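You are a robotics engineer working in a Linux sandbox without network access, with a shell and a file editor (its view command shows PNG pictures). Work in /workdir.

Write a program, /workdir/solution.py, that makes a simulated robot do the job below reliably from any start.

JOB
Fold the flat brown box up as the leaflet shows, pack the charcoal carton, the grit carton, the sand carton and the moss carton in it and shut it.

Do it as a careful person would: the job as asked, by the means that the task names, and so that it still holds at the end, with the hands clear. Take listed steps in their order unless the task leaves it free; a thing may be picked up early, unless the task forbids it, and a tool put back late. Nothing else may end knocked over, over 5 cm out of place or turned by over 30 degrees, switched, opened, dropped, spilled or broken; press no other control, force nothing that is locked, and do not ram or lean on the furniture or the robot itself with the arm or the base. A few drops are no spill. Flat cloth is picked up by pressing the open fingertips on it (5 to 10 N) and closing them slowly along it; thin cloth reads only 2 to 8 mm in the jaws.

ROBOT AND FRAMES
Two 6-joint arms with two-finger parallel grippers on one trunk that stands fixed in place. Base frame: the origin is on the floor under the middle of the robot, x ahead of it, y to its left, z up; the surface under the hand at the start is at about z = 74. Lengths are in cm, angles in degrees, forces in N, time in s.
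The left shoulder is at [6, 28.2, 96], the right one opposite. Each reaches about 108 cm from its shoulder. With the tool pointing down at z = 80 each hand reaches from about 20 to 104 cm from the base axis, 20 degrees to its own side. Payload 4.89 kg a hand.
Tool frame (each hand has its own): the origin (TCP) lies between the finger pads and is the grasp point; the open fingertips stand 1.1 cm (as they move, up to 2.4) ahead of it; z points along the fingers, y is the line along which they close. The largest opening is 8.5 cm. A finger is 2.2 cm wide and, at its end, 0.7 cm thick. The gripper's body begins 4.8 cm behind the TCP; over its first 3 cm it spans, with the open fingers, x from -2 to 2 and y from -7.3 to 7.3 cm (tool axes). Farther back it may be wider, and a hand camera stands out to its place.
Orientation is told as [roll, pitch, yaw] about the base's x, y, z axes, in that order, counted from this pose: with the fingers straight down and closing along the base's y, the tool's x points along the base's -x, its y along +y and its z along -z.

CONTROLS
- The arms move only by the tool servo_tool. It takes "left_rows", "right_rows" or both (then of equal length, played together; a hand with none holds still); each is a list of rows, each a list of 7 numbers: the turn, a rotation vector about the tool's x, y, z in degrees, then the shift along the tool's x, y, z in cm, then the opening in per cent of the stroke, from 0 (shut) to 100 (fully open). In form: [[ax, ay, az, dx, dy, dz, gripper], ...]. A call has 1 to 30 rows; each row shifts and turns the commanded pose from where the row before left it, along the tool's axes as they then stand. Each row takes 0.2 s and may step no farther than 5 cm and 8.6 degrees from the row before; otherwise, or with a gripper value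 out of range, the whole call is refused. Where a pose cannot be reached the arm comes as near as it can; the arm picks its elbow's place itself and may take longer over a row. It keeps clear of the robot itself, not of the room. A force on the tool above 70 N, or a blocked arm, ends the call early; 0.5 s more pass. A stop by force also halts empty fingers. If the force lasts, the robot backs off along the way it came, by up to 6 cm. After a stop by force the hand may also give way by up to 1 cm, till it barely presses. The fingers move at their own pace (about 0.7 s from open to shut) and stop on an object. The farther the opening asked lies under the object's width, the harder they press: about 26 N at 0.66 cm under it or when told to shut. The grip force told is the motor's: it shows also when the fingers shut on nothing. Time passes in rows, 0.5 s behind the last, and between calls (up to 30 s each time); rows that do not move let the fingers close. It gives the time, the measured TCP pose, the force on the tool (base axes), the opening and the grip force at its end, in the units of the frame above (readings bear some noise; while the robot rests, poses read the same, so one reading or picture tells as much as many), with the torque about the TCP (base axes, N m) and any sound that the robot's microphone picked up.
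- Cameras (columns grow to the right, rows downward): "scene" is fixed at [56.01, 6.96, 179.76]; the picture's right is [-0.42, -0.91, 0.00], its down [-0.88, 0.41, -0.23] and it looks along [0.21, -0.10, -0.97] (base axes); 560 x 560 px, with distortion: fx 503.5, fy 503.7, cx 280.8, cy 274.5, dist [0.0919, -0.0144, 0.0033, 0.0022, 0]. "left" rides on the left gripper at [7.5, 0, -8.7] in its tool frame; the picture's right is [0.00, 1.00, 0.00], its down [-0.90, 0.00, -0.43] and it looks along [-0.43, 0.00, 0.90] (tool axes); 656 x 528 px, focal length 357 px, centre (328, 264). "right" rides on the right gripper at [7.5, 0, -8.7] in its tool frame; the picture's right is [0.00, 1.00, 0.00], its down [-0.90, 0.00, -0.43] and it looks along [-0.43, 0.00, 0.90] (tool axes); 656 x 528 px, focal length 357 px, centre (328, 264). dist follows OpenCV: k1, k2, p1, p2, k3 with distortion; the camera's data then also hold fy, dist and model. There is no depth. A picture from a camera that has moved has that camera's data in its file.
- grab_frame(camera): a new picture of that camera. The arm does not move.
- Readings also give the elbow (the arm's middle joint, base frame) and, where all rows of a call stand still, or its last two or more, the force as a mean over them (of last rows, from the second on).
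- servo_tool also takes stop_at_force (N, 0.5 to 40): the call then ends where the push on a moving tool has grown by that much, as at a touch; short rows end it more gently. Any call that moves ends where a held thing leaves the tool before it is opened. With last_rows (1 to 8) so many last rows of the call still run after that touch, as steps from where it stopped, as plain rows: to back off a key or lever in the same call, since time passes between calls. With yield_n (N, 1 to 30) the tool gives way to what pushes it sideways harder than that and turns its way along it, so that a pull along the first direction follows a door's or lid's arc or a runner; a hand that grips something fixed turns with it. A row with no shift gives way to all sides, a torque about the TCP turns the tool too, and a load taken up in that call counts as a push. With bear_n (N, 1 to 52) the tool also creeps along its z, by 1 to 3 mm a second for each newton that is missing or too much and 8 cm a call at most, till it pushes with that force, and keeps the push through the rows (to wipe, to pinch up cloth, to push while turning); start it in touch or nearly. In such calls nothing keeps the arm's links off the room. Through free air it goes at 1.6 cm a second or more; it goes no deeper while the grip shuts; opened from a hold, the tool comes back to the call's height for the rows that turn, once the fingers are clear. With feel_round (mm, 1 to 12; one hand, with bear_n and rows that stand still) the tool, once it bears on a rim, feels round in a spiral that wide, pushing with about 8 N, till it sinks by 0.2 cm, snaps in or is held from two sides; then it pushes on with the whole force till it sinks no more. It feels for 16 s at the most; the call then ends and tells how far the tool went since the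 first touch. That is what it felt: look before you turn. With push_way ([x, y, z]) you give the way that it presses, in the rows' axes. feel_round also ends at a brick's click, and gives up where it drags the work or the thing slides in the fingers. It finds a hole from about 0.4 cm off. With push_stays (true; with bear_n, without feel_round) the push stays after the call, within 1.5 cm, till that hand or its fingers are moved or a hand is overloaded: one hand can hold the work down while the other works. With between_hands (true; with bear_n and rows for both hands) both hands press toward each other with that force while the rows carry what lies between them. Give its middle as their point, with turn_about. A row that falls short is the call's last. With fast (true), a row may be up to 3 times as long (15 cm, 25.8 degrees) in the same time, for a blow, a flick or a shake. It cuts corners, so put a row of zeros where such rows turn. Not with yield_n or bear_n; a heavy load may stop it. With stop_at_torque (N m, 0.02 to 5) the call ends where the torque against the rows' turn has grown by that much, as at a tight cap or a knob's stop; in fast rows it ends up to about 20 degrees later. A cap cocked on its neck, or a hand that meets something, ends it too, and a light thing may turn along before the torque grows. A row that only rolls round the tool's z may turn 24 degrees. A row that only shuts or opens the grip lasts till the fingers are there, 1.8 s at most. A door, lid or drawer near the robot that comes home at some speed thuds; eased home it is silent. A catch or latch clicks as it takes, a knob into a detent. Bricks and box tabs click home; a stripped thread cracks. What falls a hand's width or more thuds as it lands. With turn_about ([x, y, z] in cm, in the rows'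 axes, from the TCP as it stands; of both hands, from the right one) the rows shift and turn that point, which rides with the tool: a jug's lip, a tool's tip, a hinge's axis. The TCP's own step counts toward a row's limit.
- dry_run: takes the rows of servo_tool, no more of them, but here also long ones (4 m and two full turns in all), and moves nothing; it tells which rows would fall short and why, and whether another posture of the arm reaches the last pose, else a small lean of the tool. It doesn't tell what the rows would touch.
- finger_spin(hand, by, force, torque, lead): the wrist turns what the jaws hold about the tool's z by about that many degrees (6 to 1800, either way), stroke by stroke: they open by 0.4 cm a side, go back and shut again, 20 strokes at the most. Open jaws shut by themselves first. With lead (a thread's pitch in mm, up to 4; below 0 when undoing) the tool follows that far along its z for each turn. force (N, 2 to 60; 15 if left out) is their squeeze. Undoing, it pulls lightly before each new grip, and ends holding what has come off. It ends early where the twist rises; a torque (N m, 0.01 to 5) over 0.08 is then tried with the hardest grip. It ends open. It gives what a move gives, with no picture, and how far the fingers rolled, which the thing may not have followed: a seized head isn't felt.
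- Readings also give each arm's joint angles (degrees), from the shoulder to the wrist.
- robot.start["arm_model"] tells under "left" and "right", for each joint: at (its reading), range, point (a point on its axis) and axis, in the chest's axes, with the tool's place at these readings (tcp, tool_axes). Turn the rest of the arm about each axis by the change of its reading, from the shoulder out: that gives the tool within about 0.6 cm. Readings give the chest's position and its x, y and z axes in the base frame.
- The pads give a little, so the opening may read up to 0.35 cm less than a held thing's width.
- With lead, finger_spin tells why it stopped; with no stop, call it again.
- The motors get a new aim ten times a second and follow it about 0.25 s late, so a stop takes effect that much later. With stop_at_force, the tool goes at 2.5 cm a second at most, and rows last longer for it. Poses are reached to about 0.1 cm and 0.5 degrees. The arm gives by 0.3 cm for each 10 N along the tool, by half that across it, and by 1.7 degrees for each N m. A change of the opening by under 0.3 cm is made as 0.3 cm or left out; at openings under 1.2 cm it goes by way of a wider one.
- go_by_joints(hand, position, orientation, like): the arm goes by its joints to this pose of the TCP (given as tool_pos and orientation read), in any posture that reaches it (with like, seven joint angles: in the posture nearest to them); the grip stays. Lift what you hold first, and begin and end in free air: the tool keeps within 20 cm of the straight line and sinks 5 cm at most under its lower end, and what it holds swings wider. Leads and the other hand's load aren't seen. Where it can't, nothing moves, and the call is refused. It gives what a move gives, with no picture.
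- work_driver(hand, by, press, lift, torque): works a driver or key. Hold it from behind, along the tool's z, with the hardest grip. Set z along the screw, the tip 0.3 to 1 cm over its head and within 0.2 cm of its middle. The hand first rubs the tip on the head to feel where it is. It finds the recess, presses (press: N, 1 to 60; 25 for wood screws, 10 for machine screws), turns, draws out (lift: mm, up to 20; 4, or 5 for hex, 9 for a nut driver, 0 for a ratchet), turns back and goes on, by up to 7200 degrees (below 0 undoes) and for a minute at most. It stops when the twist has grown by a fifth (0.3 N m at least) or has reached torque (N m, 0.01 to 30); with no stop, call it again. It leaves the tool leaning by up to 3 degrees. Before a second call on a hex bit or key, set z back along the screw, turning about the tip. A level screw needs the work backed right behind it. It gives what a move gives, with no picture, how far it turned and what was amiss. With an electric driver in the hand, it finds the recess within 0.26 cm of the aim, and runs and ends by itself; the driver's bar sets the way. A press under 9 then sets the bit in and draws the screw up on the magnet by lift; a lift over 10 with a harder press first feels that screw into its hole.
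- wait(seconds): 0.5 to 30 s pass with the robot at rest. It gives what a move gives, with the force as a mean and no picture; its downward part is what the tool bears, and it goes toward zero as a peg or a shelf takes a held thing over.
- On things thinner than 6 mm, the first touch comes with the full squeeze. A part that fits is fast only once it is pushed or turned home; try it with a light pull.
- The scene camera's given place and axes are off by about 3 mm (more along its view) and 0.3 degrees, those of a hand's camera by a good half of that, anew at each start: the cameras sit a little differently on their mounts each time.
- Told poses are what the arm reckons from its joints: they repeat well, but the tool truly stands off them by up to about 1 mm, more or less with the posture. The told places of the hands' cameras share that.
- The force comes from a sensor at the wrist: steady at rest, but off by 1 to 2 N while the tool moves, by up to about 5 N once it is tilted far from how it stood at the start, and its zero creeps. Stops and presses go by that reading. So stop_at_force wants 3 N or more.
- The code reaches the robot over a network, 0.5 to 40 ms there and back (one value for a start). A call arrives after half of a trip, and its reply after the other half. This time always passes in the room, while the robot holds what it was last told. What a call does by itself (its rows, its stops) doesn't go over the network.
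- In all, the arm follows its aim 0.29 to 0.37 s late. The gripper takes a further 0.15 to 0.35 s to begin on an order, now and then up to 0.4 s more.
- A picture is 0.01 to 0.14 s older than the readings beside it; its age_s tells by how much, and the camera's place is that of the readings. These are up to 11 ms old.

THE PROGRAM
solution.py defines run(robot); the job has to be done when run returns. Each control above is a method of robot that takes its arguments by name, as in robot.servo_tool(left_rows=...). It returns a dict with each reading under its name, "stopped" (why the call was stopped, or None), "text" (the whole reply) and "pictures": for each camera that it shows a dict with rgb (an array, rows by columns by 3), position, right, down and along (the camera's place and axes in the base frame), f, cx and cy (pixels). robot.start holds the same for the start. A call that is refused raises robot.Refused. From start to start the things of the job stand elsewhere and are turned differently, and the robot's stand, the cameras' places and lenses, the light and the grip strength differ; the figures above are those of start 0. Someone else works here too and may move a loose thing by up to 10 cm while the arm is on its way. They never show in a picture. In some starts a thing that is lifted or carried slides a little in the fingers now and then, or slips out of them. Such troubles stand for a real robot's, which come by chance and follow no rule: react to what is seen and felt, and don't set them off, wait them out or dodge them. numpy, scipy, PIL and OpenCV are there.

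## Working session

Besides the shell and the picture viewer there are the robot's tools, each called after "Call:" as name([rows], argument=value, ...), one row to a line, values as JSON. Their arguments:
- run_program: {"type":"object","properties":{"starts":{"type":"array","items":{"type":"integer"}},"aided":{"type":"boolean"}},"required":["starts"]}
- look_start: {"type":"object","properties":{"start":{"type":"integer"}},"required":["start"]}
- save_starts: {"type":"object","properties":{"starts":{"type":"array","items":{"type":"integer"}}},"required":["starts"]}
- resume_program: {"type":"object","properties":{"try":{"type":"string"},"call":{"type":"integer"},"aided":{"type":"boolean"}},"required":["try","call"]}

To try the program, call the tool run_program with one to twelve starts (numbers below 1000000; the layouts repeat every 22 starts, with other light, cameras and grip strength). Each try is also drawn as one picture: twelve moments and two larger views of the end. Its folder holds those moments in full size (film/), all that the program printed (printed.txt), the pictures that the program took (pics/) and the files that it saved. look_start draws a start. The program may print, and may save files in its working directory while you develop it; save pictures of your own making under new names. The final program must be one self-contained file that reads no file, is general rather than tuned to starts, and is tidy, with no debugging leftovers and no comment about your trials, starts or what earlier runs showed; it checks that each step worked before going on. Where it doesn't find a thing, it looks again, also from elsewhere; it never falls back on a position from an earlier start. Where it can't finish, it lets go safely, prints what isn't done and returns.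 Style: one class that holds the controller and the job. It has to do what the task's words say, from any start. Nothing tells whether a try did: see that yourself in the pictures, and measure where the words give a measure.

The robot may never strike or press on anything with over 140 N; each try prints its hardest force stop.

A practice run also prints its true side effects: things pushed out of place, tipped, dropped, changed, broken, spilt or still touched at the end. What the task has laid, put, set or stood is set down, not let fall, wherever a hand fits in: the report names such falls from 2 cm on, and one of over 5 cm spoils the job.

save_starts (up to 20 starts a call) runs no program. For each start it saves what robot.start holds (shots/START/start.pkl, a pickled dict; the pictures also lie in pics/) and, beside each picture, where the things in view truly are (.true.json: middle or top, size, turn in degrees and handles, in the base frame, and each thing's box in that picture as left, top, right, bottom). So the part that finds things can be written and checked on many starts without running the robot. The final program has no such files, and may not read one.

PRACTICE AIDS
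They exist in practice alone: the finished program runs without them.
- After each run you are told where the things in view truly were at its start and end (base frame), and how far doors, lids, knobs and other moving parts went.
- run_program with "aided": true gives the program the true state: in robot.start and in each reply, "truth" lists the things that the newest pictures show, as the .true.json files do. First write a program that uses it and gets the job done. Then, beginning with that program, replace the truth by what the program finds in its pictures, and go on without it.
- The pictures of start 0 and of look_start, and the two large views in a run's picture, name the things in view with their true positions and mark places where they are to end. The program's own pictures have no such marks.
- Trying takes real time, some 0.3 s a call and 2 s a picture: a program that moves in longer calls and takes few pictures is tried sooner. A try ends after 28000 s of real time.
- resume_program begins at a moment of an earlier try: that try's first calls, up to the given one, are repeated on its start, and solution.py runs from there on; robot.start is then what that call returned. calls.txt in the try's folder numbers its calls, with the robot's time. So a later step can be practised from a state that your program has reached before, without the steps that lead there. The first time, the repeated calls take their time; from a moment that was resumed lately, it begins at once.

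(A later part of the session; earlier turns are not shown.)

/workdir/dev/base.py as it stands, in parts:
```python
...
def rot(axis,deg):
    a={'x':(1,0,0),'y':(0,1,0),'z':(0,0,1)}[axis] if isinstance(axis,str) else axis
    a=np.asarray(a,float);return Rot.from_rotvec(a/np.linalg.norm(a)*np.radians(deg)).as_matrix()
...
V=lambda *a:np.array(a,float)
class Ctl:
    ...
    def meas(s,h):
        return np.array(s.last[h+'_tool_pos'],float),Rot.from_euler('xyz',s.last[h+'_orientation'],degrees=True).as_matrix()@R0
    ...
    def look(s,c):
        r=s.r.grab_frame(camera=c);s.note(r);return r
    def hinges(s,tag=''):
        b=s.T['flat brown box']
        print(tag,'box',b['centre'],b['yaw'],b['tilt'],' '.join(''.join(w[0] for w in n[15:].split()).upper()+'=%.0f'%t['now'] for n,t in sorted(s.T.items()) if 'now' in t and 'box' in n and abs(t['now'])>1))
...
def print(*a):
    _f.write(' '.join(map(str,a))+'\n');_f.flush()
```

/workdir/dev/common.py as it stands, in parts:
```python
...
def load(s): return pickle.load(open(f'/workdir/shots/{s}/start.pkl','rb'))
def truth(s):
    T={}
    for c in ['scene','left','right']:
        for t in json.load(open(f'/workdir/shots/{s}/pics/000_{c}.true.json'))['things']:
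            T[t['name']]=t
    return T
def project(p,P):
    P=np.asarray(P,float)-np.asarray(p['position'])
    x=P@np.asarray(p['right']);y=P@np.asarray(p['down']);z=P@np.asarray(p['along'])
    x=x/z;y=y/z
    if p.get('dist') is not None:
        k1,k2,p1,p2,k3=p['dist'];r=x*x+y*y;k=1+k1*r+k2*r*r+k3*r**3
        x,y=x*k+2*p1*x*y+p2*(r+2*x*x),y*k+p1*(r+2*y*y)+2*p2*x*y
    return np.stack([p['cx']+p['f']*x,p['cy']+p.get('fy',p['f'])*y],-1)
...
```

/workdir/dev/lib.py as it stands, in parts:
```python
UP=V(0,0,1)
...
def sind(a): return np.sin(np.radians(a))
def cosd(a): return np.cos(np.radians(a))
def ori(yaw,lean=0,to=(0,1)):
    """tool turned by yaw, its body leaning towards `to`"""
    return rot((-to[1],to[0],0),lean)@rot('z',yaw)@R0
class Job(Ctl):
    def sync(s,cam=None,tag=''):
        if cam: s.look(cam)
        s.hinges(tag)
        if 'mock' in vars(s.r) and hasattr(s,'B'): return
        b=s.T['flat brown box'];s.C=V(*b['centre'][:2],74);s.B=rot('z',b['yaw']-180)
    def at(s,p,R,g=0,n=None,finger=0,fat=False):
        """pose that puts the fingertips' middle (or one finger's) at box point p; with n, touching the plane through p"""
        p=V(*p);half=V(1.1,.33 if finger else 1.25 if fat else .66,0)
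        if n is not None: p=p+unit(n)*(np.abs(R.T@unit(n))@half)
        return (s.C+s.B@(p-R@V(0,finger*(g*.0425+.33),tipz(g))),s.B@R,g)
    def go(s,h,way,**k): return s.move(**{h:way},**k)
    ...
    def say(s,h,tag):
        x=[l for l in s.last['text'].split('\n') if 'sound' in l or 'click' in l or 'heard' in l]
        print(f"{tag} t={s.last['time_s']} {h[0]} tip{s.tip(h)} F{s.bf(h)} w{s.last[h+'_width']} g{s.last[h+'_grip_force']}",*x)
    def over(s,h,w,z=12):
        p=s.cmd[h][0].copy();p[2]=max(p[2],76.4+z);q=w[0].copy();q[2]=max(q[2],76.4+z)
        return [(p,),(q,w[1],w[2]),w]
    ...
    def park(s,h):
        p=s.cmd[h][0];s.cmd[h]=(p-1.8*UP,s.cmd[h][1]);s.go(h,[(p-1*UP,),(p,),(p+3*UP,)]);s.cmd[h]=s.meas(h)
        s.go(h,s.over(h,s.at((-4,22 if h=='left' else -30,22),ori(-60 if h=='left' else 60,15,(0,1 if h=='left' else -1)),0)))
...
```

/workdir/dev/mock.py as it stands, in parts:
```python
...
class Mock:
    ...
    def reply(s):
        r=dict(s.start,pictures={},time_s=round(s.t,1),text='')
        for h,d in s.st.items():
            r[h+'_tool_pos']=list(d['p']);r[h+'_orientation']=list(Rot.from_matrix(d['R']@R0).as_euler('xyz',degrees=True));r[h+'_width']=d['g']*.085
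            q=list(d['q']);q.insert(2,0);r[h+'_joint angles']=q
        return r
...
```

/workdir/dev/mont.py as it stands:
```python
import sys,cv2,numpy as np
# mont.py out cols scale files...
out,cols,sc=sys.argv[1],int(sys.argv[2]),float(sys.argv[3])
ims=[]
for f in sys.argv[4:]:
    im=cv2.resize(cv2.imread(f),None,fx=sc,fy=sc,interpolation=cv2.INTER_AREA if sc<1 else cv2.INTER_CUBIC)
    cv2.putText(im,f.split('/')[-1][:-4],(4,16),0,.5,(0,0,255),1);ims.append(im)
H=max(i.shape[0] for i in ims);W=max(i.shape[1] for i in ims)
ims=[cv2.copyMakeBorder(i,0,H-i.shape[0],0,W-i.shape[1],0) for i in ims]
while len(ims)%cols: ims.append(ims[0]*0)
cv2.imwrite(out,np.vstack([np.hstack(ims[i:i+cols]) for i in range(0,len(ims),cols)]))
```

View /workdir/runs/014_start17/film.png

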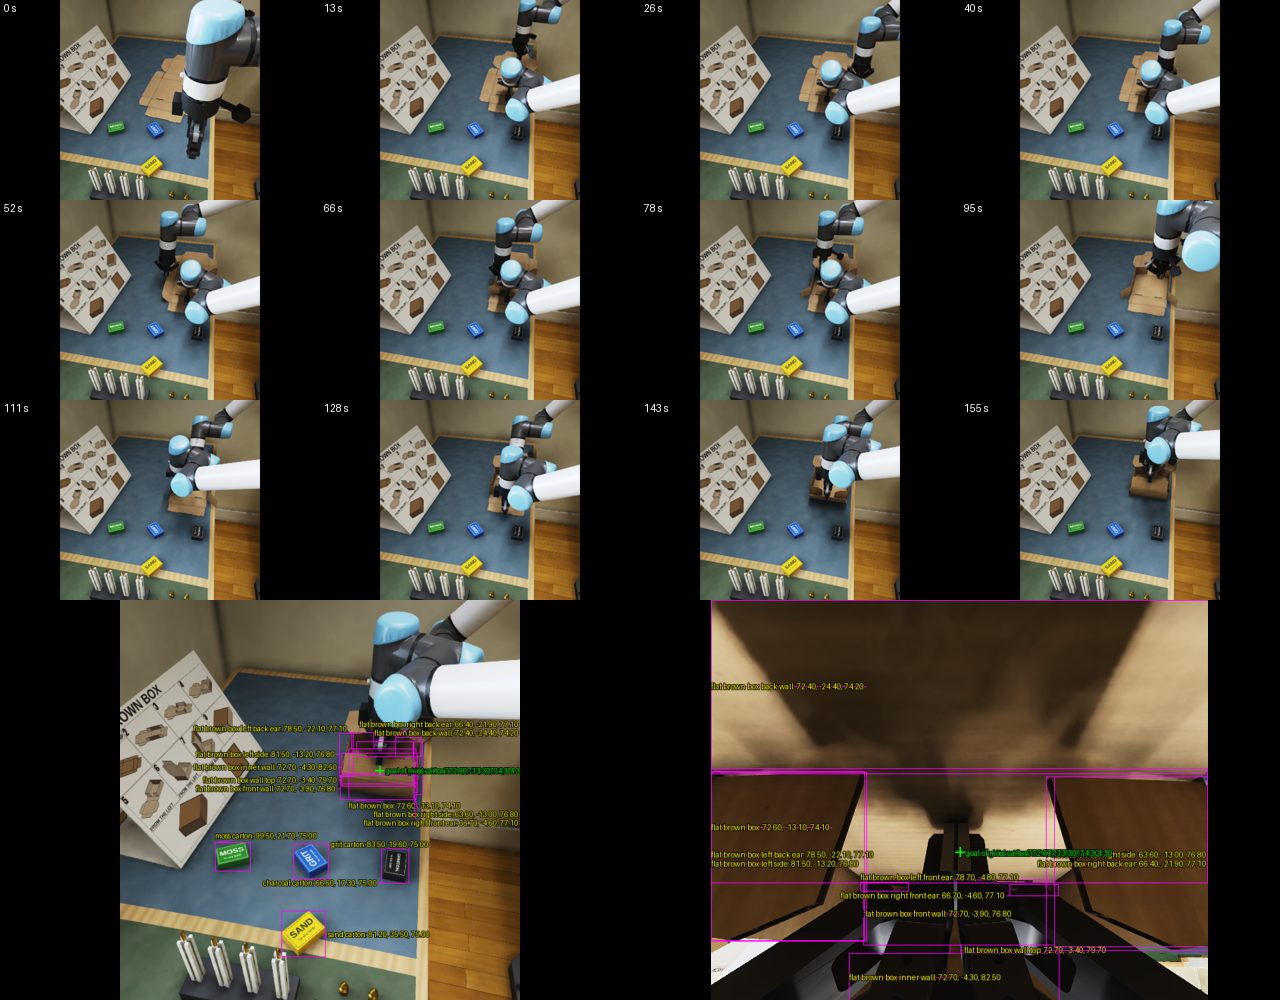

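```bash
cd /workdir/dev; cat > e5.py <<'EOF'
def run(robot):
    c=Job(robot);c.sync('right')
    def q(phi,r,lean,w):
        R=ori(0,lean,(0,1));p=V(0,8.55,5.6)+r*V(0,-sind(phi),cosd(phi))+.15*V(0,cosd(phi),sind(phi))
        return c.at(p-.33*R[:,1],R,w/.085,finger=-1)
    def fork(v,z,lean,w):
        R=ori(0,lean,(0,1));return c.at(V(0,v,z)-.33*R[:,1],R,w/.085,finger=-1)
    c.say('right','hold')
    c.go('left',[c.at((0,12,9),ori(0)),c.at((0,12,4),ori(0)),c.at((0,8.7,4),ori(0,15),0,(0,1,0))],step=1);c.say('left','base');c.sync('right')
    c.go('left',[c.at((0,8.7,9.3),ori(0,15),0,(0,1,0))],step=1);c.say('left','up');c.sync('right')
    c.go('left',[fork(9.4,9.3,15,.42*k) for k in range(1,11)]);c.say('left','opened');c.sync('right')
    for ph in ((0,15,30),(45,60),(75,90)):
        c.go('left',[q(a,3.6,15,4.2) for a in ph]+[(None,)],step=.6);c.say('left','ph%d'%ph[-1]);c.sync('right')
    c.look('left')
    for z,l in ((4.8,12),(3.8,6),(2.8,0)):
        c.go('left',[fork(4.9,z,l,4.2)],step=.5);c.say('left','z%.1f'%z);c.sync('right')
    c.look('left')
    for w,z in ((3.2,2.2),(2.2,1.7),(1.3,1.4)):
        c.go('left',[fork(8.8-w,z,0,w)]*3,step=.3);c.say('left','w%.1f'%w);c.sync('right')
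    c.go('left',[(None,None,0)]*3);c.say('left','pinch');c.sync('right');print(c.last['text'])
    c.go('left',[(None,None,30)]*3);c.say('left','open');c.sync('right')
    c.go('left',[(c.cmd['left'][0]+10*UP,)]);c.sync('right');c.look('left')
EOF
cat base.py lib.py e5.py > ../solution.py
```

```text
(no output)
```

Call:
resume_program(try="014_start17", call=61, aided=true)

```text
start 17: the program ran to its end; ended at 183 s after 34 calls; force stops 0; side effects: kit box is still touched; picture: runs/015_start17/film.png
truly, at the start (base frame, cm): flat brown box middle [80.2, -7.4, 74.2], turned 174.0 degrees; charcoal carton middle [66.6, 17.3, 75.0], turned 89.0 degrees; flat brown box inside top [80.2, -7.6, 74.3], turned 174.0 degrees; grit carton middle [83.5, 19.6, 75.0], turned -45.0 degrees; sand carton middle [81.2, 35.5, 75.0], turned -126.0 degrees; moss carton middle [99.5, 21.7, 75.0], turned -151.0 degrees; corner post middle [81.8, 46.5, 81.9], turned -90.0 degrees; finial middle [68.2, 43.4, 75.4], turned -90.0 degrees; flat brown box right back ear middle [67.8, -17.5, 74.2], turned to -0.0 degrees (shut 90.0, open 0.0); finial middle [72.8, 43.4, 75.4], turned -90.0 degrees; corner post middle [86.4, 46.5, 81.9], turned -90.0 degrees; finial middle [68.2, 48.0, 75.4], turned -90.0 degrees; finial middle [72.8, 48.0, 75.4], turned -90.0 degrees; flat brown box right side middle [68.9, -6.3, 74.2], turned to -0.0 degrees (shut 90.0, open 0.0); flat brown box right lid wing middle [67.8, -28.8, 74.1], turned to -0.0 degrees (shut 90.0, open 0.0); corner post middle [91.0, 46.5, 81.9], turned -90.0 degrees
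truly, at the end (base frame, cm): flat brown box middle [72.6, -13.1, 74.1], turned 179.0 degrees; charcoal carton middle [66.6, 17.3, 75.0], turned 89.0 degrees; flat brown box inside top [72.6, -13.3, 74.3], turned 179.0 degrees; grit carton middle [83.5, 19.6, 75.0], turned -45.0 degrees; sand carton middle [81.2, 35.5, 75.0], turned -126.0 degrees; moss carton middle [99.5, 21.7, 75.0], turned -151.0 degrees; flat brown box back wall middle [72.4, -24.4, 74.2], turned to 0.4 degrees (shut 90.0, open 0.0); flat brown box right back ear middle [66.7, -21.9, 76.8], turned to 78.5 degrees (shut 90.0, open 0.0); flat brown box left back ear middle [78.3, -22.1, 76.8], turned to 78.4 degrees (shut 90.0, open 0.0); flat brown box inner wall middle [72.7, -3.5, 80.4], turned to 40.2 degrees (shut 90.0, open 0.0); flat brown box wall top middle [72.8, -1.2, 78.6], turned to 54.6 degrees (shut 90.0, open 0.0); flat brown box left side middle [81.2, -13.2, 76.8], turned to 90.0 degrees (shut 90.0, open 0.0); flat brown box right side middle [63.9, -13.0, 76.8], turned to 90.0 degrees (shut 90.0, open 0.0); flat brown box front wall middle [72.7, -2.8, 76.2], turned to 51.5 degrees (shut 90.0, open 0.0); flat brown box left front ear middle [78.4, -4.7, 76.8], turned to 87.3 degrees (shut 90.0, open 0.0); flat brown box right front ear middle [67.0, -4.6, 76.8], turned to 87.3 degrees (shut 90.0, open 0.0)
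truly, parts that move: flat brown box right back ear turns from 90 (shut) to 0 (open) degrees: -0 at the start, -78.8 to 147.4 on the way, 78.5 at the end; flat brown box right side turns from 90 (shut) to 0 (open) degrees: -0 at the start, -0 to 161.3 on the way, 90 at the end; flat brown box right lid wing turns from 90 (shut) to 0 (open) degrees: -0 at the start, -0 to 0.4 on the way, 0.4 at the end; flat brown box front wall turns from 90 (shut) to 0 (open) degrees: 0 at the start, 0 to 91.2 on the way, 51.5 at the end; flat brown box lid turns from 90 (shut) to 0 (open) degrees: 0.1 at the start, -0.5 to 0.1 on the way, -0.5 at the end; flat brown box wall top turns from 90 (shut) to 0 (open) degrees: -0 at the start, -0 to 96.6 on the way, 54.6 at the end; flat brown box inner wall turns from 90 (shut) to 0 (open) degrees: 0 at the start, -1.6 to 74.5 on the way, 40.2 at the end; flat brown box back wall turns from 90 (shut) to 0 (open) degrees: -0.1 at the start, -0.1 to 0.4 on the way, 0.4 at the end
```

```bash
cd /workdir; d=$(ls -d runs/* | tail -1); echo $d; cut -c1-300 $d/log.txt | grep -v truth; ls $d/pics | grep png | tr '\n' ' '
```

```text
runs/015_start17
 box [72.6, -13.1, 74.1] 179.0 0 FW=77 IW=9 LBE=78 LFE=88 LS=84 RBE=79 RFE=88 RS=84 WT=23
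hold t=155.0 r tip[ 0.04 -3.61  0.84] F[-2.03 -3.94 33.5 ] w0.0 g11.9
base t=157.9 l tip[0.   9.63 3.83] F[ 0.86  7.82 -1.8 ] w0.0 g16.3
 box [72.6, -13.1, 74.1] 179.0 0 FW=91 IW=1 LBE=78 LFE=100 LS=84 RBE=79 RFE=98 RS=83 WT=18
up t=159.8 l tip[-0.01  9.36  9.23] F[ 0.39  0.31 -0.2 ] w0.0 g15.9
 box [72.6, -13.1, 74.1] 179.0 0 FW=80 IW=2 LBE=78 LFE=88 LS=84 RBE=79 RFE=88 RS=83 WT=22
opened t=162.5 l tip[-0.03 11.39  8.72] F[0.1 0.1 0.8] w4.16 g0.1
 box [72.6, -13.1, 74.1] 179.0 0 FW=79 IW=3 LBE=78 LFE=88 LS=84 RBE=79 RFE=88 RS=83 WT=24
ph30 t=164.6 l tip[0.01 8.94 8.22] F[1.38 1.42 0.9 ] w4.16 g0.1
 box [72.6, -13.1, 74.1] 179.0 0 FW=91 IW=5 LBE=78 LFE=92 LS=84 RBE=79 RFE=92 RS=83 WT=29
ph60 t=166.3 l tip[0.02 7.52 7.05] F[1.37 1.82 3.6 ] w4.24 g0.3
 box [72.6, -13.1, 74.1] 179.0 0 FW=91 IW=12 LBE=78 LFE=94 LS=84 RBE=79 RFE=95 RS=84 WT=47
ph90 t=168.0 l tip[0.02 6.91 5.43] F[2.08 1.24 6.5 ] w4.28 g1.0
 box [72.6, -13.1, 74.1] 179.0 0 FW=91 IW=17 LBE=78 LFE=99 LS=85 RBE=79 RFE=99 RS=85 WT=67
z4.8 t=169.1 l tip[0.03 6.83 4.62] F[-0.9  -0.02  7.5 ] w4.36 g2.3
 box [72.6, -13.1, 74.1] 179.0 0 FW=91 IW=40 LBE=78 LFE=97 LS=86 RBE=79 RFE=97 RS=86 WT=62
z3.8 t=170.2 l tip[-0.    6.88  3.77] F[ 2.1  -0.06  4.7 ] w4.36 g1.7
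 box [72.6, -13.1, 74.1] 179.0 0 FW=91 IW=47 LBE=78 LFE=94 LS=87 RBE=79 RFE=94 RS=87 WT=73
z2.8 t=171.3 l tip[-0.02  6.87  2.91] F[0.5  0.01 3.9 ] w4.32 g0.4
 box [72.6, -13.1, 74.1] 179.0 0 FW=90 IW=43 LBE=78 LFE=92 LS=89 RBE=79 RFE=92 RS=89 WT=89
w3.2 t=174.0 l tip[-0.01  7.16  2.27] F[ 1.21 -0.28  2.7 ] w3.52 g0.5
 box [72.6, -13.1, 74.1] 179.0 0 FW=90 IW=44 LBE=78 LFE=90 LS=90 RBE=79 RFE=90 RS=90 WT=96
  stopped: stopped in row 5 (left hand): the held thing left the tool; the commanded pose is now the measured one
w2.2 t=176.1 l tip[-0.02  7.67  1.67] F[0.08 1.   1.7 ] w2.32 g2.5
 box [72.6, -13.1, 74.1] 179.0 0 FW=89 IW=63 LBE=78 LFE=90 LS=90 RBE=79 RFE=90 RS=90 WT=97
w1.3 t=178.5 l tip[-0.02  7.78  1.66] F[-1.09 -6.42  3.6 ] w2.12 g19.8
 box [72.6, -13.1, 74.1] 179.0 0 FW=89 IW=72 LBE=78 LFE=90 LS=90 RBE=79 RFE=90 RS=90 WT=90
pinch t=179.8 l tip[-0.02  7.81  1.66] F[-1.91 -5.43  4.8 ] w2.08 g18.7
 box [72.6, -13.1, 74.1] 179.0 0 FW=89 IW=74 LBE=78 LFE=90 LS=90 RBE=79 RFE=90 RS=90 WT=89
time_s: 179.8
left_tool_pos: [72.72, -5.26, 78.04]
left_orientation: [-0.7, 0.0, -1.0]
left_force: [-2.0, -5.4, 4.8]
left_mean force: [-1.6, -5.7, 4.44]
left_wrist_torque: [-0.36, 0.06, 0.06]
left_width: 2.08
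left_grip_force: 18.7
left_joint angles: [25.7, 56.5, 0.0, 59.8, 116.5, 89.4, 24.6]
left_elbow: [37.61, 26.01, 119.5]
right_tool_pos: [72.55, -18.09, 76.78]
right_orientation: [-0.9, -35.5, 89.5]
right_force: [-0.7, -3.0, 34.9]
right_mean force: [-0.7, -2.98, 34.98]
right_still pressing with: 35
right_wrist_torque: [0.33, 0.14, 0.11]
right_width: 0.0
right_grip_force: 10.7
right_joint angles: [-3.1, 44.7, 0.0, 94.5, 138.4, 54.5, -92.6]
right_elbow: [35.9, -42.89, 126.21]
left joints allow a turn about the tool's z of: [200.0, -150.0]
chest position: [-0.06, 0.01, 95.99]
chest axes: [[1.0, 0.0, 0.0011], [0.0, 1.0, -0.0001], [-0.0011, 0.0001, 1.0]]
open t=181.9 l tip[-0.02  7.78  1.79] F[ 1.83 -1.67  1.1 ] w2.56 g1.4
 box [72.6, -13.1, 74.1] 179.0 0 FW=88 IW=72 LBE=78 LFE=90 LS=90 RBE=79 RFE=90 RS=90 WT=86
 box [72.6, -13.1, 74.1] 179.0 0 FW=52 IW=40 LBE=78 LFE=87 LS=90 RBE=78 RFE=87 RS=90 WT=55
084_right.png 086_right.png 089_right.png 091_right.png 093_right.png 095_right.png 097_right.png 098_left.png 101_right.png 103_right.png 105_right.png 106_left.png 108_right.png 110_right.png 113_right.png 115_right.png 117_right.png 119_right.png 120_left.png 
```

```bash
cd /workdir/runs/015_start17/pics; python3 ../../../dev/mont.py ../../../dev/m0.png 2 0.9 106_left.png 120_left.png 115_right.png ../film/$(ls ../film | tail -2 | head -1)
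```

```text
(no output)
```

View /workdir/dev/m0.png

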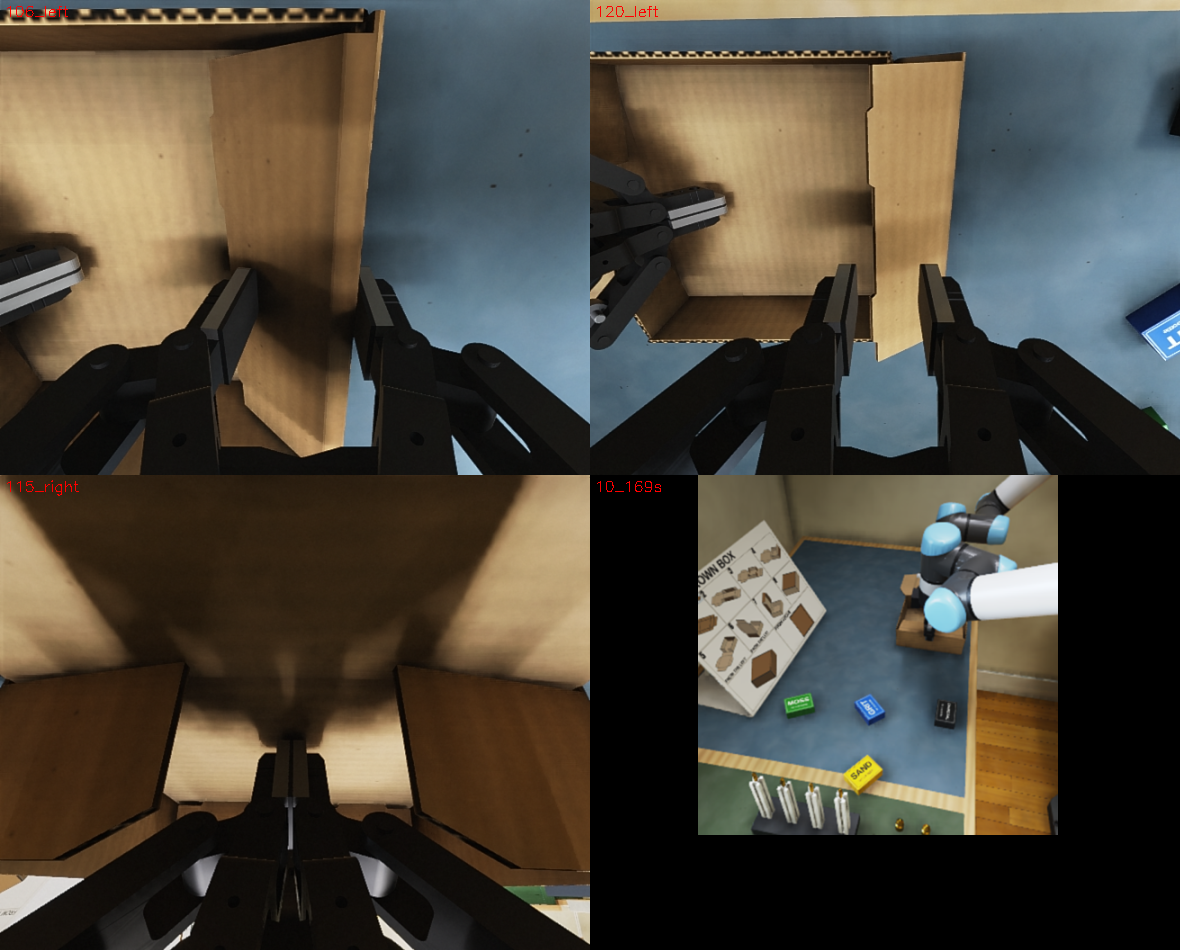

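```bash
cd /workdir/dev; tail -18 ../runs/015_start17/calls.txt | tr '\n' ';'; cat > e6.py <<'EOF'
def run(robot):
    c=Job(robot);c.sync('right')
    def fork(v,z,lean,w):
        R=ori(0,lean,(0,1));return c.at(V(0,v,z)-.33*R[:,1],R,w/.085,finger=-1)
    c.say('left','start')
    c.go('left',[fork(6,.9,0,2.8)]*3,step=.3);c.say('left','low');c.sync('right')
    c.go('left',[c.at((0,7.8,.8),ori(0),0)]*5);c.say('left','pinch');c.sync('right')
    for v in (8.0,8.2,8.4,8.6,8.8):
        c.go('left',[c.at((0,v,.8),ori(0),0)]*3);c.say('left','v%.1f'%v);c.sync('right')
    c.go('left',[(None,None,30)]*3);c.say('left','open');c.sync('right')
    c.go('left',[(c.cmd['left'][0]+10*UP,)]);c.sync('right');c.look('left')
EOF
cat base.py lib.py e6.py > ../solution.py
```

```text
78 170.2 s servo_tool;79 170.2 s grab_frame;80 171.3 s servo_tool;81 171.3 s grab_frame;82 171.3 s grab_frame;83 174.0 s servo_tool;84 174.0 s grab_frame;85 176.1 s servo_tool;86 176.1 s grab_frame;87 178.5 s servo_tool;88 178.5 s grab_frame;89 179.8 s servo_tool;90 179.8 s grab_frame;91 181.9 s servo_tool;92 181.9 s grab_frame;93 183.2 s servo_tool;94 183.2 s grab_frame;95 183.2 s grab_frame;
```

Call:
resume_program(try="015_start17", call=83, aided=true)

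```text
start 17: the program ran to its end; ended at 189 s after 20 calls; force stops 0; side effects: kit box is still touched; picture: runs/016_start17/film.png
truly, at the start (base frame, cm): flat brown box middle [80.2, -7.4, 74.2], turned 174.0 degrees; charcoal carton middle [66.6, 17.3, 75.0], turned 89.0 degrees; flat brown box inside top [80.2, -7.6, 74.3], turned 174.0 degrees; grit carton middle [83.5, 19.6, 75.0], turned -45.0 degrees; sand carton middle [81.2, 35.5, 75.0], turned -126.0 degrees; moss carton middle [99.5, 21.7, 75.0], turned -151.0 degrees; corner post middle [81.8, 46.5, 81.9], turned -90.0 degrees; finial middle [68.2, 43.4, 75.4], turned -90.0 degrees; flat brown box right back ear middle [67.8, -17.5, 74.2], turned to -0.0 degrees (shut 90.0, open 0.0); finial middle [72.8, 43.4, 75.4], turned -90.0 degrees; corner post middle [86.4, 46.5, 81.9], turned -90.0 degrees; finial middle [68.2, 48.0, 75.4], turned -90.0 degrees; finial middle [72.8, 48.0, 75.4], turned -90.0 degrees; flat brown box right side middle [68.9, -6.3, 74.2], turned to -0.0 degrees (shut 90.0, open 0.0); flat brown box right lid wing middle [67.8, -28.8, 74.1], turned to -0.0 degrees (shut 90.0, open 0.0); corner post middle [91.0, 46.5, 81.9], turned -90.0 degrees
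truly, at the end (base frame, cm): flat brown box middle [72.6, -13.1, 74.1], turned 179.0 degrees; charcoal carton middle [66.6, 17.3, 75.0], turned 89.0 degrees; flat brown box inside top [72.6, -13.2, 74.3], turned 179.0 degrees; grit carton middle [83.5, 19.6, 75.0], turned -45.0 degrees; sand carton middle [81.2, 35.5, 75.0], turned -126.0 degrees; moss carton middle [99.5, 21.7, 75.0], turned -151.0 degrees; flat brown box back wall middle [72.5, -24.4, 74.2], turned to 0.5 degrees (shut 90.0, open 0.0); flat brown box right back ear middle [66.7, -21.9, 76.8], turned to 78.5 degrees (shut 90.0, open 0.0); flat brown box left back ear middle [78.3, -22.0, 76.8], turned to 78.4 degrees (shut 90.0, open 0.0); flat brown box wall top middle [72.7, -4.7, 79.5], turned to 75.9 degrees (shut 90.0, open 0.0); flat brown box left side middle [81.3, -13.2, 76.8], turned to 90.0 degrees (shut 90.0, open 0.0); flat brown box right side middle [64.0, -13.0, 76.8], turned to 90.0 degrees (shut 90.0, open 0.0); flat brown box inner wall middle [72.7, -5.1, 77.0], turned to 103.1 degrees (shut 90.0, open 0.0); flat brown box front wall middle [72.7, -4.4, 76.8], turned to 89.7 degrees (shut 90.0, open 0.0); flat brown box right front ear middle [67.0, -4.7, 76.8], turned to 89.6 degrees (shut 90.0, open 0.0); flat brown box left front ear middle [78.4, -4.8, 76.8], turned to 89.6 degrees (shut 90.0, open 0.0)
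truly, parts that move: flat brown box right back ear turns from 90 (shut) to 0 (open) degrees: -0 at the start, -0 to 78.6 on the way, 78.5 at the end; flat brown box right side turns from 90 (shut) to 0 (open) degrees: -0 at the start, -0 to 90 on the way, 90 at the end; flat brown box right lid wing turns from 90 (shut) to 0 (open) degrees: -0 at the start, -0 to -0 on the way, -0 at the end; flat brown box inner wall turns from 90 (shut) to 0 (open) degrees: 8.7 at the start, 1.4 to 109.3 on the way, 103.1 at the end; flat brown box wall top turns from 90 (shut) to 0 (open) degrees: 22.8 at the start, 18.1 to 97.1 on the way, 75.9 at the end; flat brown box back wall turns from 90 (shut) to 0 (open) degrees: 0.3 at the start, 0.3 to 0.5 on the way, 0.5 at the end; flat brown box left back ear turns from 90 (shut) to 0 (open) degrees: 78.4 at the start, 78.4 to 78.4 on the way, 78.4 at the end; flat brown box front wall turns from 90 (shut) to 0 (open) degrees: 77.4 at the start, 77.4 to 91.2 on the way, 89.7 at the end
```

```bash
cd /workdir; cat > dev/last.sh <<'EOF'
#!/bin/bash
cd /workdir; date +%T; for d in $(ls -d runs/* | sort -V | tail -${1:-1}); do echo $d; cut -c1-220 $d/log.txt | grep -v truth; done
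EOF
chmod +x dev/last.sh; dev/last.sh
```

```text
01:09:49
runs/016_start17
 box [72.6, -13.1, 74.1] 179.0 0 FW=90 IW=44 LBE=78 LFE=90 LS=90 RBE=79 RFE=90 RS=90 WT=96
start t=174.0 l tip[-0.02  7.14  2.3 ] F[ 1.21 -0.28  2.7 ] w3.52 g0.2
  stopped: stopped in row 7 (left hand): the held thing left the tool; the commanded pose is now the measured one
low t=176.4 l tip[-0.    7.42  0.75] F[ 0.02 -1.4   0.2 ] w2.76 g2.0
 box [72.6, -13.1, 74.1] 179.0 0 FW=90 IW=61 LBE=78 LFE=90 LS=90 RBE=79 RFE=90 RS=90 WT=97
pinch t=178.1 l tip[-0.    7.76  0.8 ] F[ 0.12 -1.4   0.2 ] w2.12 g16.6
 box [72.6, -13.1, 74.1] 179.0 0 FW=89 IW=82 LBE=78 LFE=90 LS=90 RBE=79 RFE=90 RS=90 WT=84
v8.0 t=179.4 l tip[-0.03  8.01  0.83] F[-0.98 -0.92  1.2 ] w1.6 g17.4
 box [72.6, -13.1, 74.1] 179.0 0 FW=89 IW=98 LBE=78 LFE=90 LS=90 RBE=79 RFE=90 RS=90 WT=74
v8.2 t=181.5 l tip[-0.02  8.34  0.83] F[1.15 2.92 1.3 ] w0.92 g20.6
 box [72.6, -13.1, 74.1] 179.0 0 FW=90 IW=109 LBE=78 LFE=90 LS=90 RBE=79 RFE=90 RS=90 WT=71
v8.4 t=182.8 l tip[-0.02  8.34  0.83] F[-0.58 -1.11  0.1 ] w0.92 g20.7
 box [72.6, -13.1, 74.1] 179.0 0 FW=90 IW=109 LBE=78 LFE=90 LS=90 RBE=78 RFE=90 RS=90 WT=71
v8.6 t=184.1 l tip[-0.01  8.35  0.83] F[ 1.12 -6.58  1.  ] w0.92 g20.4
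 box [72.6, -13.1, 74.1] 179.0 0 FW=90 IW=109 LBE=78 LFE=90 LS=90 RBE=78 RFE=90 RS=90 WT=72
v8.8 t=185.4 l tip[-0.02  8.38  0.84] F[  1.6  -11.67   0.3 ] w0.92 g20.9
 box [72.6, -13.1, 74.1] 179.0 0 FW=90 IW=108 LBE=78 LFE=90 LS=90 RBE=78 RFE=90 RS=90 WT=72
open t=187.9 l tip[-0.01  8.36  0.91] F[ 0.3   0.01 -0.4 ] w2.52 g0.1
 box [72.6, -13.1, 74.1] 179.0 0 FW=90 IW=104 LBE=78 LFE=90 LS=90 RBE=78 RFE=90 RS=90 WT=75
 box [72.6, -13.1, 74.1] 179.0 0 FW=90 IW=103 LBE=78 LFE=90 LS=90 RBE=78 RFE=90 RS=90 WT=76
```

```bash
cd /workdir/dev; grep -n -i "click\|sound" ../runs/016_start17/log.txt ../runs/016_start17/printed.txt| head -3; grep "182.8" ../runs/016_start17/calls.txt; cat > e7.py <<'EOF'
def run(robot):
    c=Job(robot);c.grip['left']=0;c.sync('right')
    c.park('right')
    p,R=c.meas('left');E=c.C+c.B@V(0,8.8,0);sh=c.B@V(0,9,0)
    def tilt(a,t,z):
        Q=rot(c.B[:,0],-a);return (E+sh*t+Q@(p-E)+z*UP,Q@R,0)
    c.go('left',[tilt(3,0,.5),tilt(9,1,.5)],step=1.5);c.say('left','tilted');c.look('scene');c.sync('right')
    c.C=E+sh-c.B@V(0,8.8,0)
    RR=ori(90,50,(0,-1))
    c.go('right',c.over('right',c.at((0,-38,1.5),RR),6)+[c.at((0,-31.5,1.5),RR)]);c.say('right','under');c.look('right');c.hinges()
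    c.go('left',[tilt(0,1,.3),tilt(0,1,-.3)],step=1,turn=3);c.say('left','down');c.look('left');c.sync('right')
    def q(b,l,r):
        H=V(0,-8.65-5.3*cosd(b),.15+5.3*sind(b));a=b+l
        return c.at(H+r*V(0,-cosd(a),sind(a)),RR,0,V(0,-sind(a),-cosd(a)))
    for b,l,r in((12,6,18),(24,12,17),(36,18,14),(48,20,9),(60,20,5),(75,15,1),(92,0,-1),(99,0,-1)):
        c.go('right',[q(b,l,r)],step=1.5);c.say('right','b%d'%b);c.look('left');c.hinges()
    c.go('right',[(None,)]*20);c.look('scene')
    c.go('right',[c.at((0,-20,4),RR)],step=1.5);c.look('left');c.look('scene');c.sync('right')
EOF
cat base.py lib.py e7.py > ../solution.py
```

```text
93 182.8 s servo_tool
94 182.8 s grab_frame
```

Call:
resume_program(try="016_start17", call=93, aided=true)

```text
start 17: the program ran to its end; ended at 213 s after 33 calls; force stops 0; side effects: kit box front is still touched; kit box inner is still touched; picture: runs/017_start17/film.png
truly, at the start (base frame, cm): flat brown box middle [80.2, -7.4, 74.2], turned 174.0 degrees; charcoal carton middle [66.6, 17.3, 75.0], turned 89.0 degrees; flat brown box inside top [80.2, -7.6, 74.3], turned 174.0 degrees; grit carton middle [83.5, 19.6, 75.0], turned -45.0 degrees; sand carton middle [81.2, 35.5, 75.0], turned -126.0 degrees; moss carton middle [99.5, 21.7, 75.0], turned -151.0 degrees; corner post middle [81.8, 46.5, 81.9], turned -90.0 degrees; finial middle [68.2, 43.4, 75.4], turned -90.0 degrees; flat brown box right back ear middle [67.8, -17.5, 74.2], turned to -0.0 degrees (shut 90.0, open 0.0); finial middle [72.8, 43.4, 75.4], turned -90.0 degrees; corner post middle [86.4, 46.5, 81.9], turned -90.0 degrees; finial middle [68.2, 48.0, 75.4], turned -90.0 degrees; finial middle [72.8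, 48.0, 75.4], turned -90.0 degrees; flat brown box right side middle [68.9, -6.3, 74.2], turned to -0.0 degrees (shut 90.0, open 0.0); flat brown box right lid wing middle [67.8, -28.8, 74.1], turned to -0.0 degrees (shut 90.0, open 0.0); corner post middle [91.0, 46.5, 81.9], turned -90.0 degrees
truly, at the end (base frame, cm): flat brown box middle [72.9, -4.2, 74.2], turned 179.0 degrees; charcoal carton middle [66.6, 17.3, 75.0], turned 89.0 degrees; flat brown box inside top [72.9, -4.4, 74.3], turned 179.0 degrees; grit carton middle [83.5, 19.6, 75.0], turned -45.0 degrees; sand carton middle [81.2, 35.5, 75.0], turned -126.0 degrees; moss carton middle [99.5, 21.7, 75.0], turned -151.0 degrees; flat brown box inner wall middle [73.0, 3.8, 77.0], turned to 107.1 degrees (shut 90.0, open 0.0); flat brown box front wall middle [73.0, 4.5, 76.8], turned to 89.9 degrees (shut 90.0, open 0.0); flat brown box wall top middle [73.0, 4.1, 79.6], turned to 73.1 degrees (shut 90.0, open 0.0); flat brown box lid middle [72.5, -26.3, 74.2], turned to -0.0 degrees (shut 90.0, open 0.0); flat brown box right front ear middle [67.3, 4.2, 76.8], turned to 89.6 degrees (shut 90.0, open 0.0); flat brown box right lid wing middle [62.3, -26.5, 74.2], turned to 0.3 degrees (shut 90.0, open 0.0); flat brown box left lid wing middle [82.8, -26.8, 74.2], turned to 0.2 degrees (shut 90.0, open 0.0); flat brown box back wall middle [72.7, -15.5, 74.2], turned to 0.0 degrees (shut 90.0, open 0.0); flat brown box right side middle [64.2, -4.1, 76.8], turned to 90.0 degrees (shut 90.0, open 0.0); flat brown box left side middle [81.5, -4.3, 76.8], turned to 90.0 degrees (shut 90.0, open 0.0)
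truly, parts that move: flat brown box right back ear turns from 90 (shut) to 0 (open) degrees: -0 at the start, -0 to 78.6 on the way, 78.5 at the end; flat brown box right side turns from 90 (shut) to 0 (open) degrees: -0 at the start, -0 to 90 on the way, 90 at the end; flat brown box right lid wing turns from 90 (shut) to 0 (open) degrees: -0 at the start, -0 to 0.3 on the way, 0.3 at the end; flat brown box wall top turns from 90 (shut) to 0 (open) degrees: 96 at the start, 70.9 to 97.1 on the way, 73.1 at the end; flat brown box inner wall turns from 90 (shut) to 0 (open) degrees: 44.1 at the start, 44 to 109.3 on the way, 107.1 at the end; flat brown box front wall turns from 90 (shut) to 0 (open) degrees: 90.3 at the start, 88.8 to 90.3 on the way, 89.9 at the end; flat brown box right front ear turns from 90 (shut) to 0 (open) degrees: 89.7 at the start, 89.5 to 89.8 on the way, 89.6 at the end; flat brown box left front ear turns from 90 (shut) to 0 (open) degrees: 89.8 at the start, 89.5 to 89.8 on the way, 89.6 at the end
```

```bash
/workdir/dev/last.sh
```

```text
01:14:40
runs/017_start17
 box [72.6, -13.1, 74.1] 179.0 0 FW=90 IW=109 LBE=78 LFE=90 LS=90 RBE=78 RFE=90 RS=90 WT=71
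tilted t=190.5 l tip[ 0.12 17.5   1.39] F[ 0.3   0.11 -0.8 ] w0.92 g21.1
 box [72.8, -4.0, 76.0] 179.0 9 BW=-2 FW=90 IW=108 LBE=78 LFE=90 LS=90 RBE=78 RFE=90 RS=90 WT=72
  note: the right forearm leant on something, up to 26 N
  stopped: stopped in row 3 (right hand): the arm was blocked (forearm on something outside); the commanded pose is now the measured one
under t=191.6 r tip[ -3.89 -38.9   21.39] F[ 1.12 -0.88 -0.2 ] w0.0 g15.2
 box [72.9, -4.0, 76.0] 179.0 9 BW=-2 FW=90 IW=108 LBE=78 LFE=90 LS=90 RBE=78 RFE=90 RS=90 WT=72
  note: the right forearm leant on something, up to 10 N
down t=193.1 l tip[0.16 8.36 0.82] F[0.86 2.02 3.1 ] w0.92 g20.5
 box [72.9, -4.1, 74.1] 179.0 0 FW=90 IW=108 LBE=78 LFE=90 LS=90 RBE=78 RFE=90 RS=90 WT=73
  note: the right forearm leant on something, up to 52 N hardest press of base, trunk or arm so far: 39 N
  stopped: stopped in row 3 (right hand): the arm was blocked (forearm on something outside); the commanded pose is now the measured one
b12 t=195.0 r tip[ -3.55 -36.85  20.5 ] F[ 0.52 -1.09 -0.8 ] w0.0 g15.1
 box [72.9, -4.2, 74.2] 179.0 0 FW=90 IW=107 LBE=78 LFE=90 LS=90 RBE=78 RFE=90 RS=90 WT=73
  note: the right forearm leant on something, up to 39 N hardest press of base, trunk or arm so far: 39 N
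  stopped: stopped in row 6 (right hand): the arm was blocked; the commanded pose is now the measured one
b24 t=196.6 r tip[ -2.2  -33.25  17.45] F[ 1.42 -0.88 -0.6 ] w0.0 g15.3
 box [72.9, -4.2, 74.2] 179.0 0 FW=90 IW=107 LBE=78 LFE=90 LS=90 RBE=78 RFE=90 RS=90 WT=73
  note: the right forearm leant on something, up to 14 N hardest press of base, trunk or arm so far: 39 N
b36 t=199.8 r tip[ -0.07 -22.09  14.07] F[ 1.21 -0.28 -1.8 ] w0.0 g15.2
 box [72.9, -4.2, 74.2] 179.0 0 FW=90 IW=107 LBE=78 LFE=90 LS=90 RBE=78 RFE=90 RS=90 WT=73
  note: hardest press of base, trunk or arm so far: 39 N
b48 t=201.3 r tip[ -0.05 -16.55  12.19] F[ 1.7  -0.07 -0.9 ] w0.0 g14.9
 box [72.9, -4.2, 74.2] 179.0 0 FW=90 IW=107 LBE=78 LFE=90 LS=90 RBE=78 RFE=90 RS=90 WT=73
  note: hardest press of base, trunk or arm so far: 39 N
b60 t=202.6 r tip[ -0.11 -13.07   9.61] F[ 1.62 -0.97 -1.2 ] w0.0 g15.6
 box [72.9, -4.2, 74.2] 179.0 0 FW=90 IW=107 LBE=78 LFE=90 LS=90 RBE=78 RFE=90 RS=90 WT=73
  note: hardest press of base, trunk or arm so far: 39 N
b75 t=203.9 r tip[ -0.04 -10.76   6.38] F[ 1.61 -0.77 -1.2 ] w0.0 g15.6
 box [72.9, -4.2, 74.2] 179.0 0 FW=90 IW=107 LBE=78 LFE=90 LS=90 RBE=78 RFE=90 RS=90 WT=73
  note: hardest press of base, trunk or arm so far: 39 N
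b92 t=205.0 r tip[-0.07 -9.28  4.67] F[ 1.71 -0.47 -2.1 ] w0.0 g15.5
 box [72.9, -4.2, 74.2] 179.0 0 FW=90 IW=107 LBE=78 LFE=90 LS=90 RBE=78 RFE=90 RS=90 WT=73
  note: hardest press of base, trunk or arm so far: 39 N
b99 t=205.9 r tip[-0.01 -8.62  4.66] F[ 2.11 -0.36 -1.3 ] w0.0 g15.2
 box [72.9, -4.2, 74.2] 179.0 0 FW=90 IW=107 LBE=78 LFE=90 LS=90 RBE=78 RFE=90 RS=90 WT=73
  note: hardest press of base, trunk or arm so far: 39 N
  note: hardest press of base, trunk or arm so far: 39 N
 box [72.9, -4.2, 74.2] 179.0 0 FW=90 IW=107 LBE=78 LFE=90 LS=90 RBE=78 RFE=90 RS=90 WT=73
```

View /workdir/runs/017_start17/film.png

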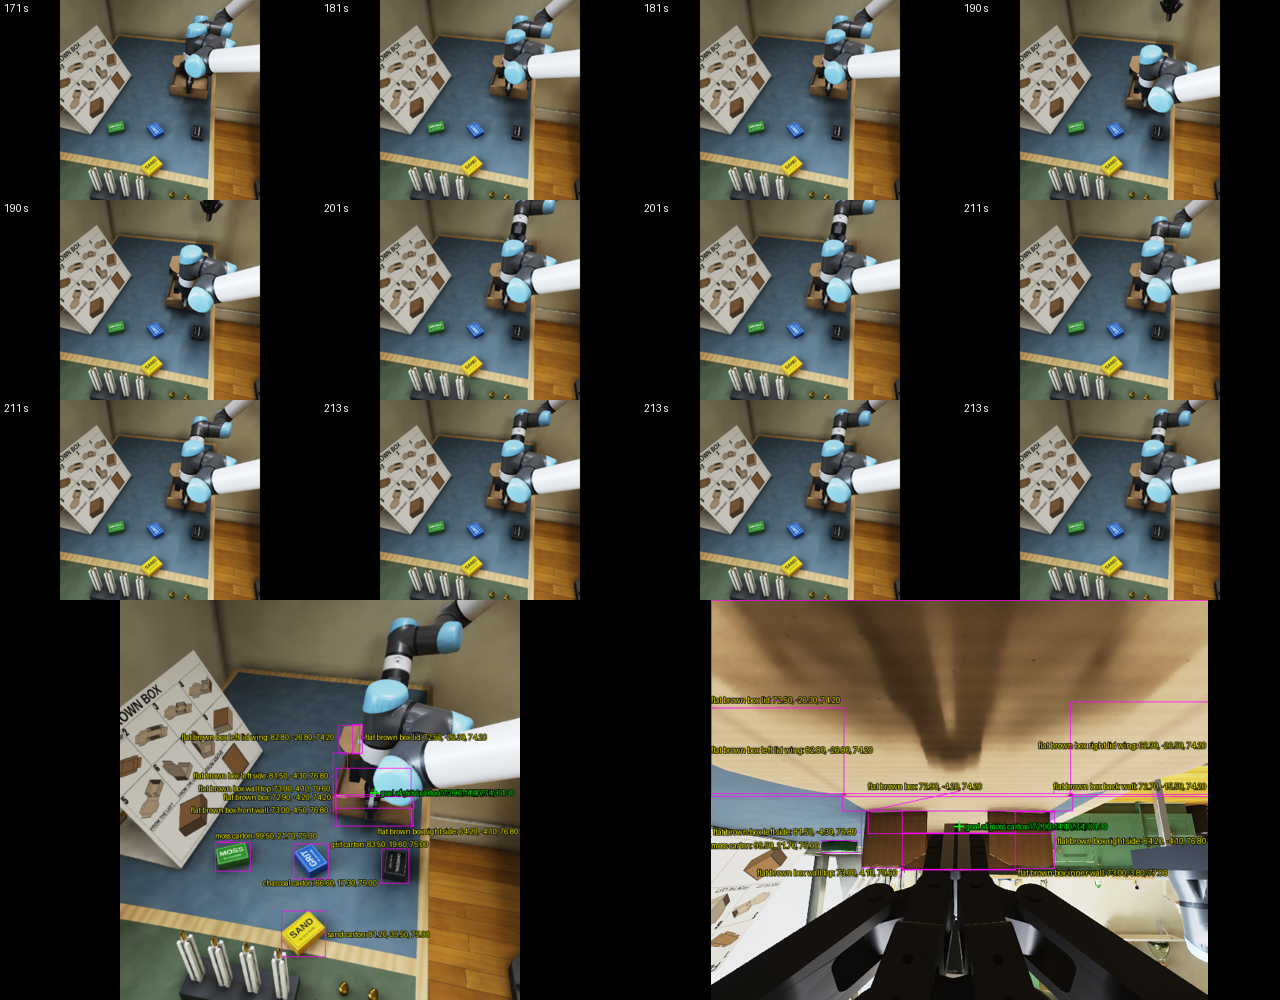

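```bash
cd /workdir/dev; cat > t.py <<'EOF'
from common import *
ims=[]
for s in range(22):
    d=load(s);p=d['pictures']['scene'];T=truth(s)
    fy=min([t['centre'][1] for c in ['scene','left','right'] for t in json.load(open(f'/workdir/shots/{s}/pics/000_{c}.true.json'))['things'] if t['name']=='finial'] or [0])
    out=[]
    for cam in('scene','right'):
        p=d['pictures'][cam]
        y=np.arange(-20,-110,-.5);x=np.arange(70,10,-.5);Y,X=np.meshgrid(y,x)
        q=project(p,np.stack([X,Y,0*X],-1)).astype(np.float32);im=cv2.remap(p['rgb'],q[...,0],q[...,1],1)[:,:,::-1].copy()
        for yy in(-60,-80,-100): cv2.line(im,(int((-20-yy)*2),110),(int((-20-yy)*2),120),(0,255,0),1)
        out.append(im)
    im=np.vstack(out);cv2.putText(im,f'{s} f{fy}',(2,14),0,.5,(0,0,255),1);ims.append(cv2.copyMakeBorder(im,0,4,0,4,0))
    b=T['flat brown box'];print(s,'finial',fy,'box',b['centre'][:2],b['yaw'],'cartons',[t['centre'][:2] for n,t in T.items() if 'carton' in n],'rh',d['right_tool_pos'][1])
ims+=[ims[0]*0]*2
cv2.imwrite('m0.png',np.vstack([np.hstack(ims[i:i+6]) for i in range(0,24,6)]))
EOF
python3 t.py
```

```text
0 finial 33.4 box [81.8, -15.7] -174.0 cartons [[79.8, 17.4], [97.6, 10.4], [80.7, 7.9], [68.8, 11.4]] rh -28.22
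1 finial 33.4 box [73.1, -14.1] -170.0 cartons [[69.2, 13.2], [81.9, 13.0], [68.2, 25.5], [100.3, 4.1]] rh -25.15
2 finial 23.4 box [75.2, -25.1] 150.0 cartons [[87.4, 7.7], [66.8, 1.7], [98.0, -3.0], [97.1, 10.1]] rh -44.62
3 finial 33.4 box [81.4, -26.2] 167.0 cartons [[81.9, 3.1], [77.8, 25.6], [86.7, 18.2], [69.3, 4.1]] rh -30.01
4 finial 28.4 box [82.4, -21.9] -160.0 cartons [[79.7, 8.8], [90.8, 4.3], [90.4, 20.4], [99.8, 6.5]] rh -25.54
5 finial 23.4 box [79.3, -21.8] 166.0 cartons [[70.5, 16.5], [64.4, -5.0], [87.1, 12.6], [76.8, 4.1]] rh -37.99
6 finial 38.4 box [77.9, -4.4] -151.0 cartons [[78.3, 20.2], [87.6, 17.5], [81.6, 28.9], [98.3, 20.8]] rh -22.0
7 finial 28.4 box [83.4, -17.4] -164.0 cartons [[73.6, 8.0], [87.6, 18.1], [93.6, 7.9], [72.9, 20.7]] rh -21.66
8 finial 43.4 box [75.6, -1.2] -162.0 cartons [[71.0, 27.0], [85.0, 31.0], [101.7, 23.0], [91.0, 17.3]] rh -18.84
9 finial 38.4 box [82.4, -18.9] 178.0 cartons [[65.5, 31.4], [74.0, 20.6], [67.1, 1.4], [82.6, 22.4]] rh -24.3
10 finial 33.4 box [80.1, -17.9] 179.0 cartons [[80.5, 20.7], [78.0, 6.9], [65.0, 9.1], [99.7, 16.5]] rh -25.37
11 finial 23.4 box [76.6, -22.6] -178.0 cartons [[70.9, 14.6], [67.0, 1.0], [88.3, 2.5], [96.5, -10.4]] rh -28.58
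12 finial 23.4 box [75.6, -23.9] -152.0 cartons [[76.5, 4.8], [89.1, 4.7], [76.5, 17.3], [97.2, -4.0]] rh -37.13
13 finial 33.4 box [79.4, -14.2] -149.0 cartons [[89.1, 8.3], [89.1, 20.1], [100.5, 17.2], [71.9, 21.3]] rh -23.1
14 finial 33.4 box [79.9, -12.8] 163.0 cartons [[65.7, 4.9], [65.9, 15.0], [82.9, 14.9], [95.4, 14.9]] rh -28.29
15 finial 23.4 box [77.3, -26.6] 164.0 cartons [[72.6, 2.4], [83.2, 16.6], [86.4, 3.0], [93.0, 15.2]] rh -27.72
16 finial 28.4 box [84.3, -21.4] -164.0 cartons [[81.0, 21.8], [100.2, 4.5], [84.1, 13.8], [74.4, 10.2]] rh -24.89
17 finial 43.4 box [80.2, -7.4] 174.0 cartons [[66.6, 17.3], [83.5, 19.6], [81.2, 35.5], [99.5, 21.7]] rh -14.78
18 finial 33.4 box [76.5, -12.6] -164.0 cartons [[69.4, 27.1], [75.4, 13.1], [95.3, 8.2], [102.7, 16.0]] rh -18.72
19 finial 43.4 box [84.6, -5.8] 158.0 cartons [[64.1, 4.2], [76.2, 22.7], [93.7, 24.8], [66.7, 25.7]] rh -26.37
20 finial 23.4 box [75.9, -30.9] -177.0 cartons [[63.8, -2.9], [82.0, 2.3], [72.8, 3.1], [91.8, 7.9]] rh -36.71
21 finial 28.4 box [81.3, -23.6] 179.0 cartons [[81.1, 16.0], [74.2, 5.7], [101.5, 10.6], [88.4, 5.2]] rh -21.36
```

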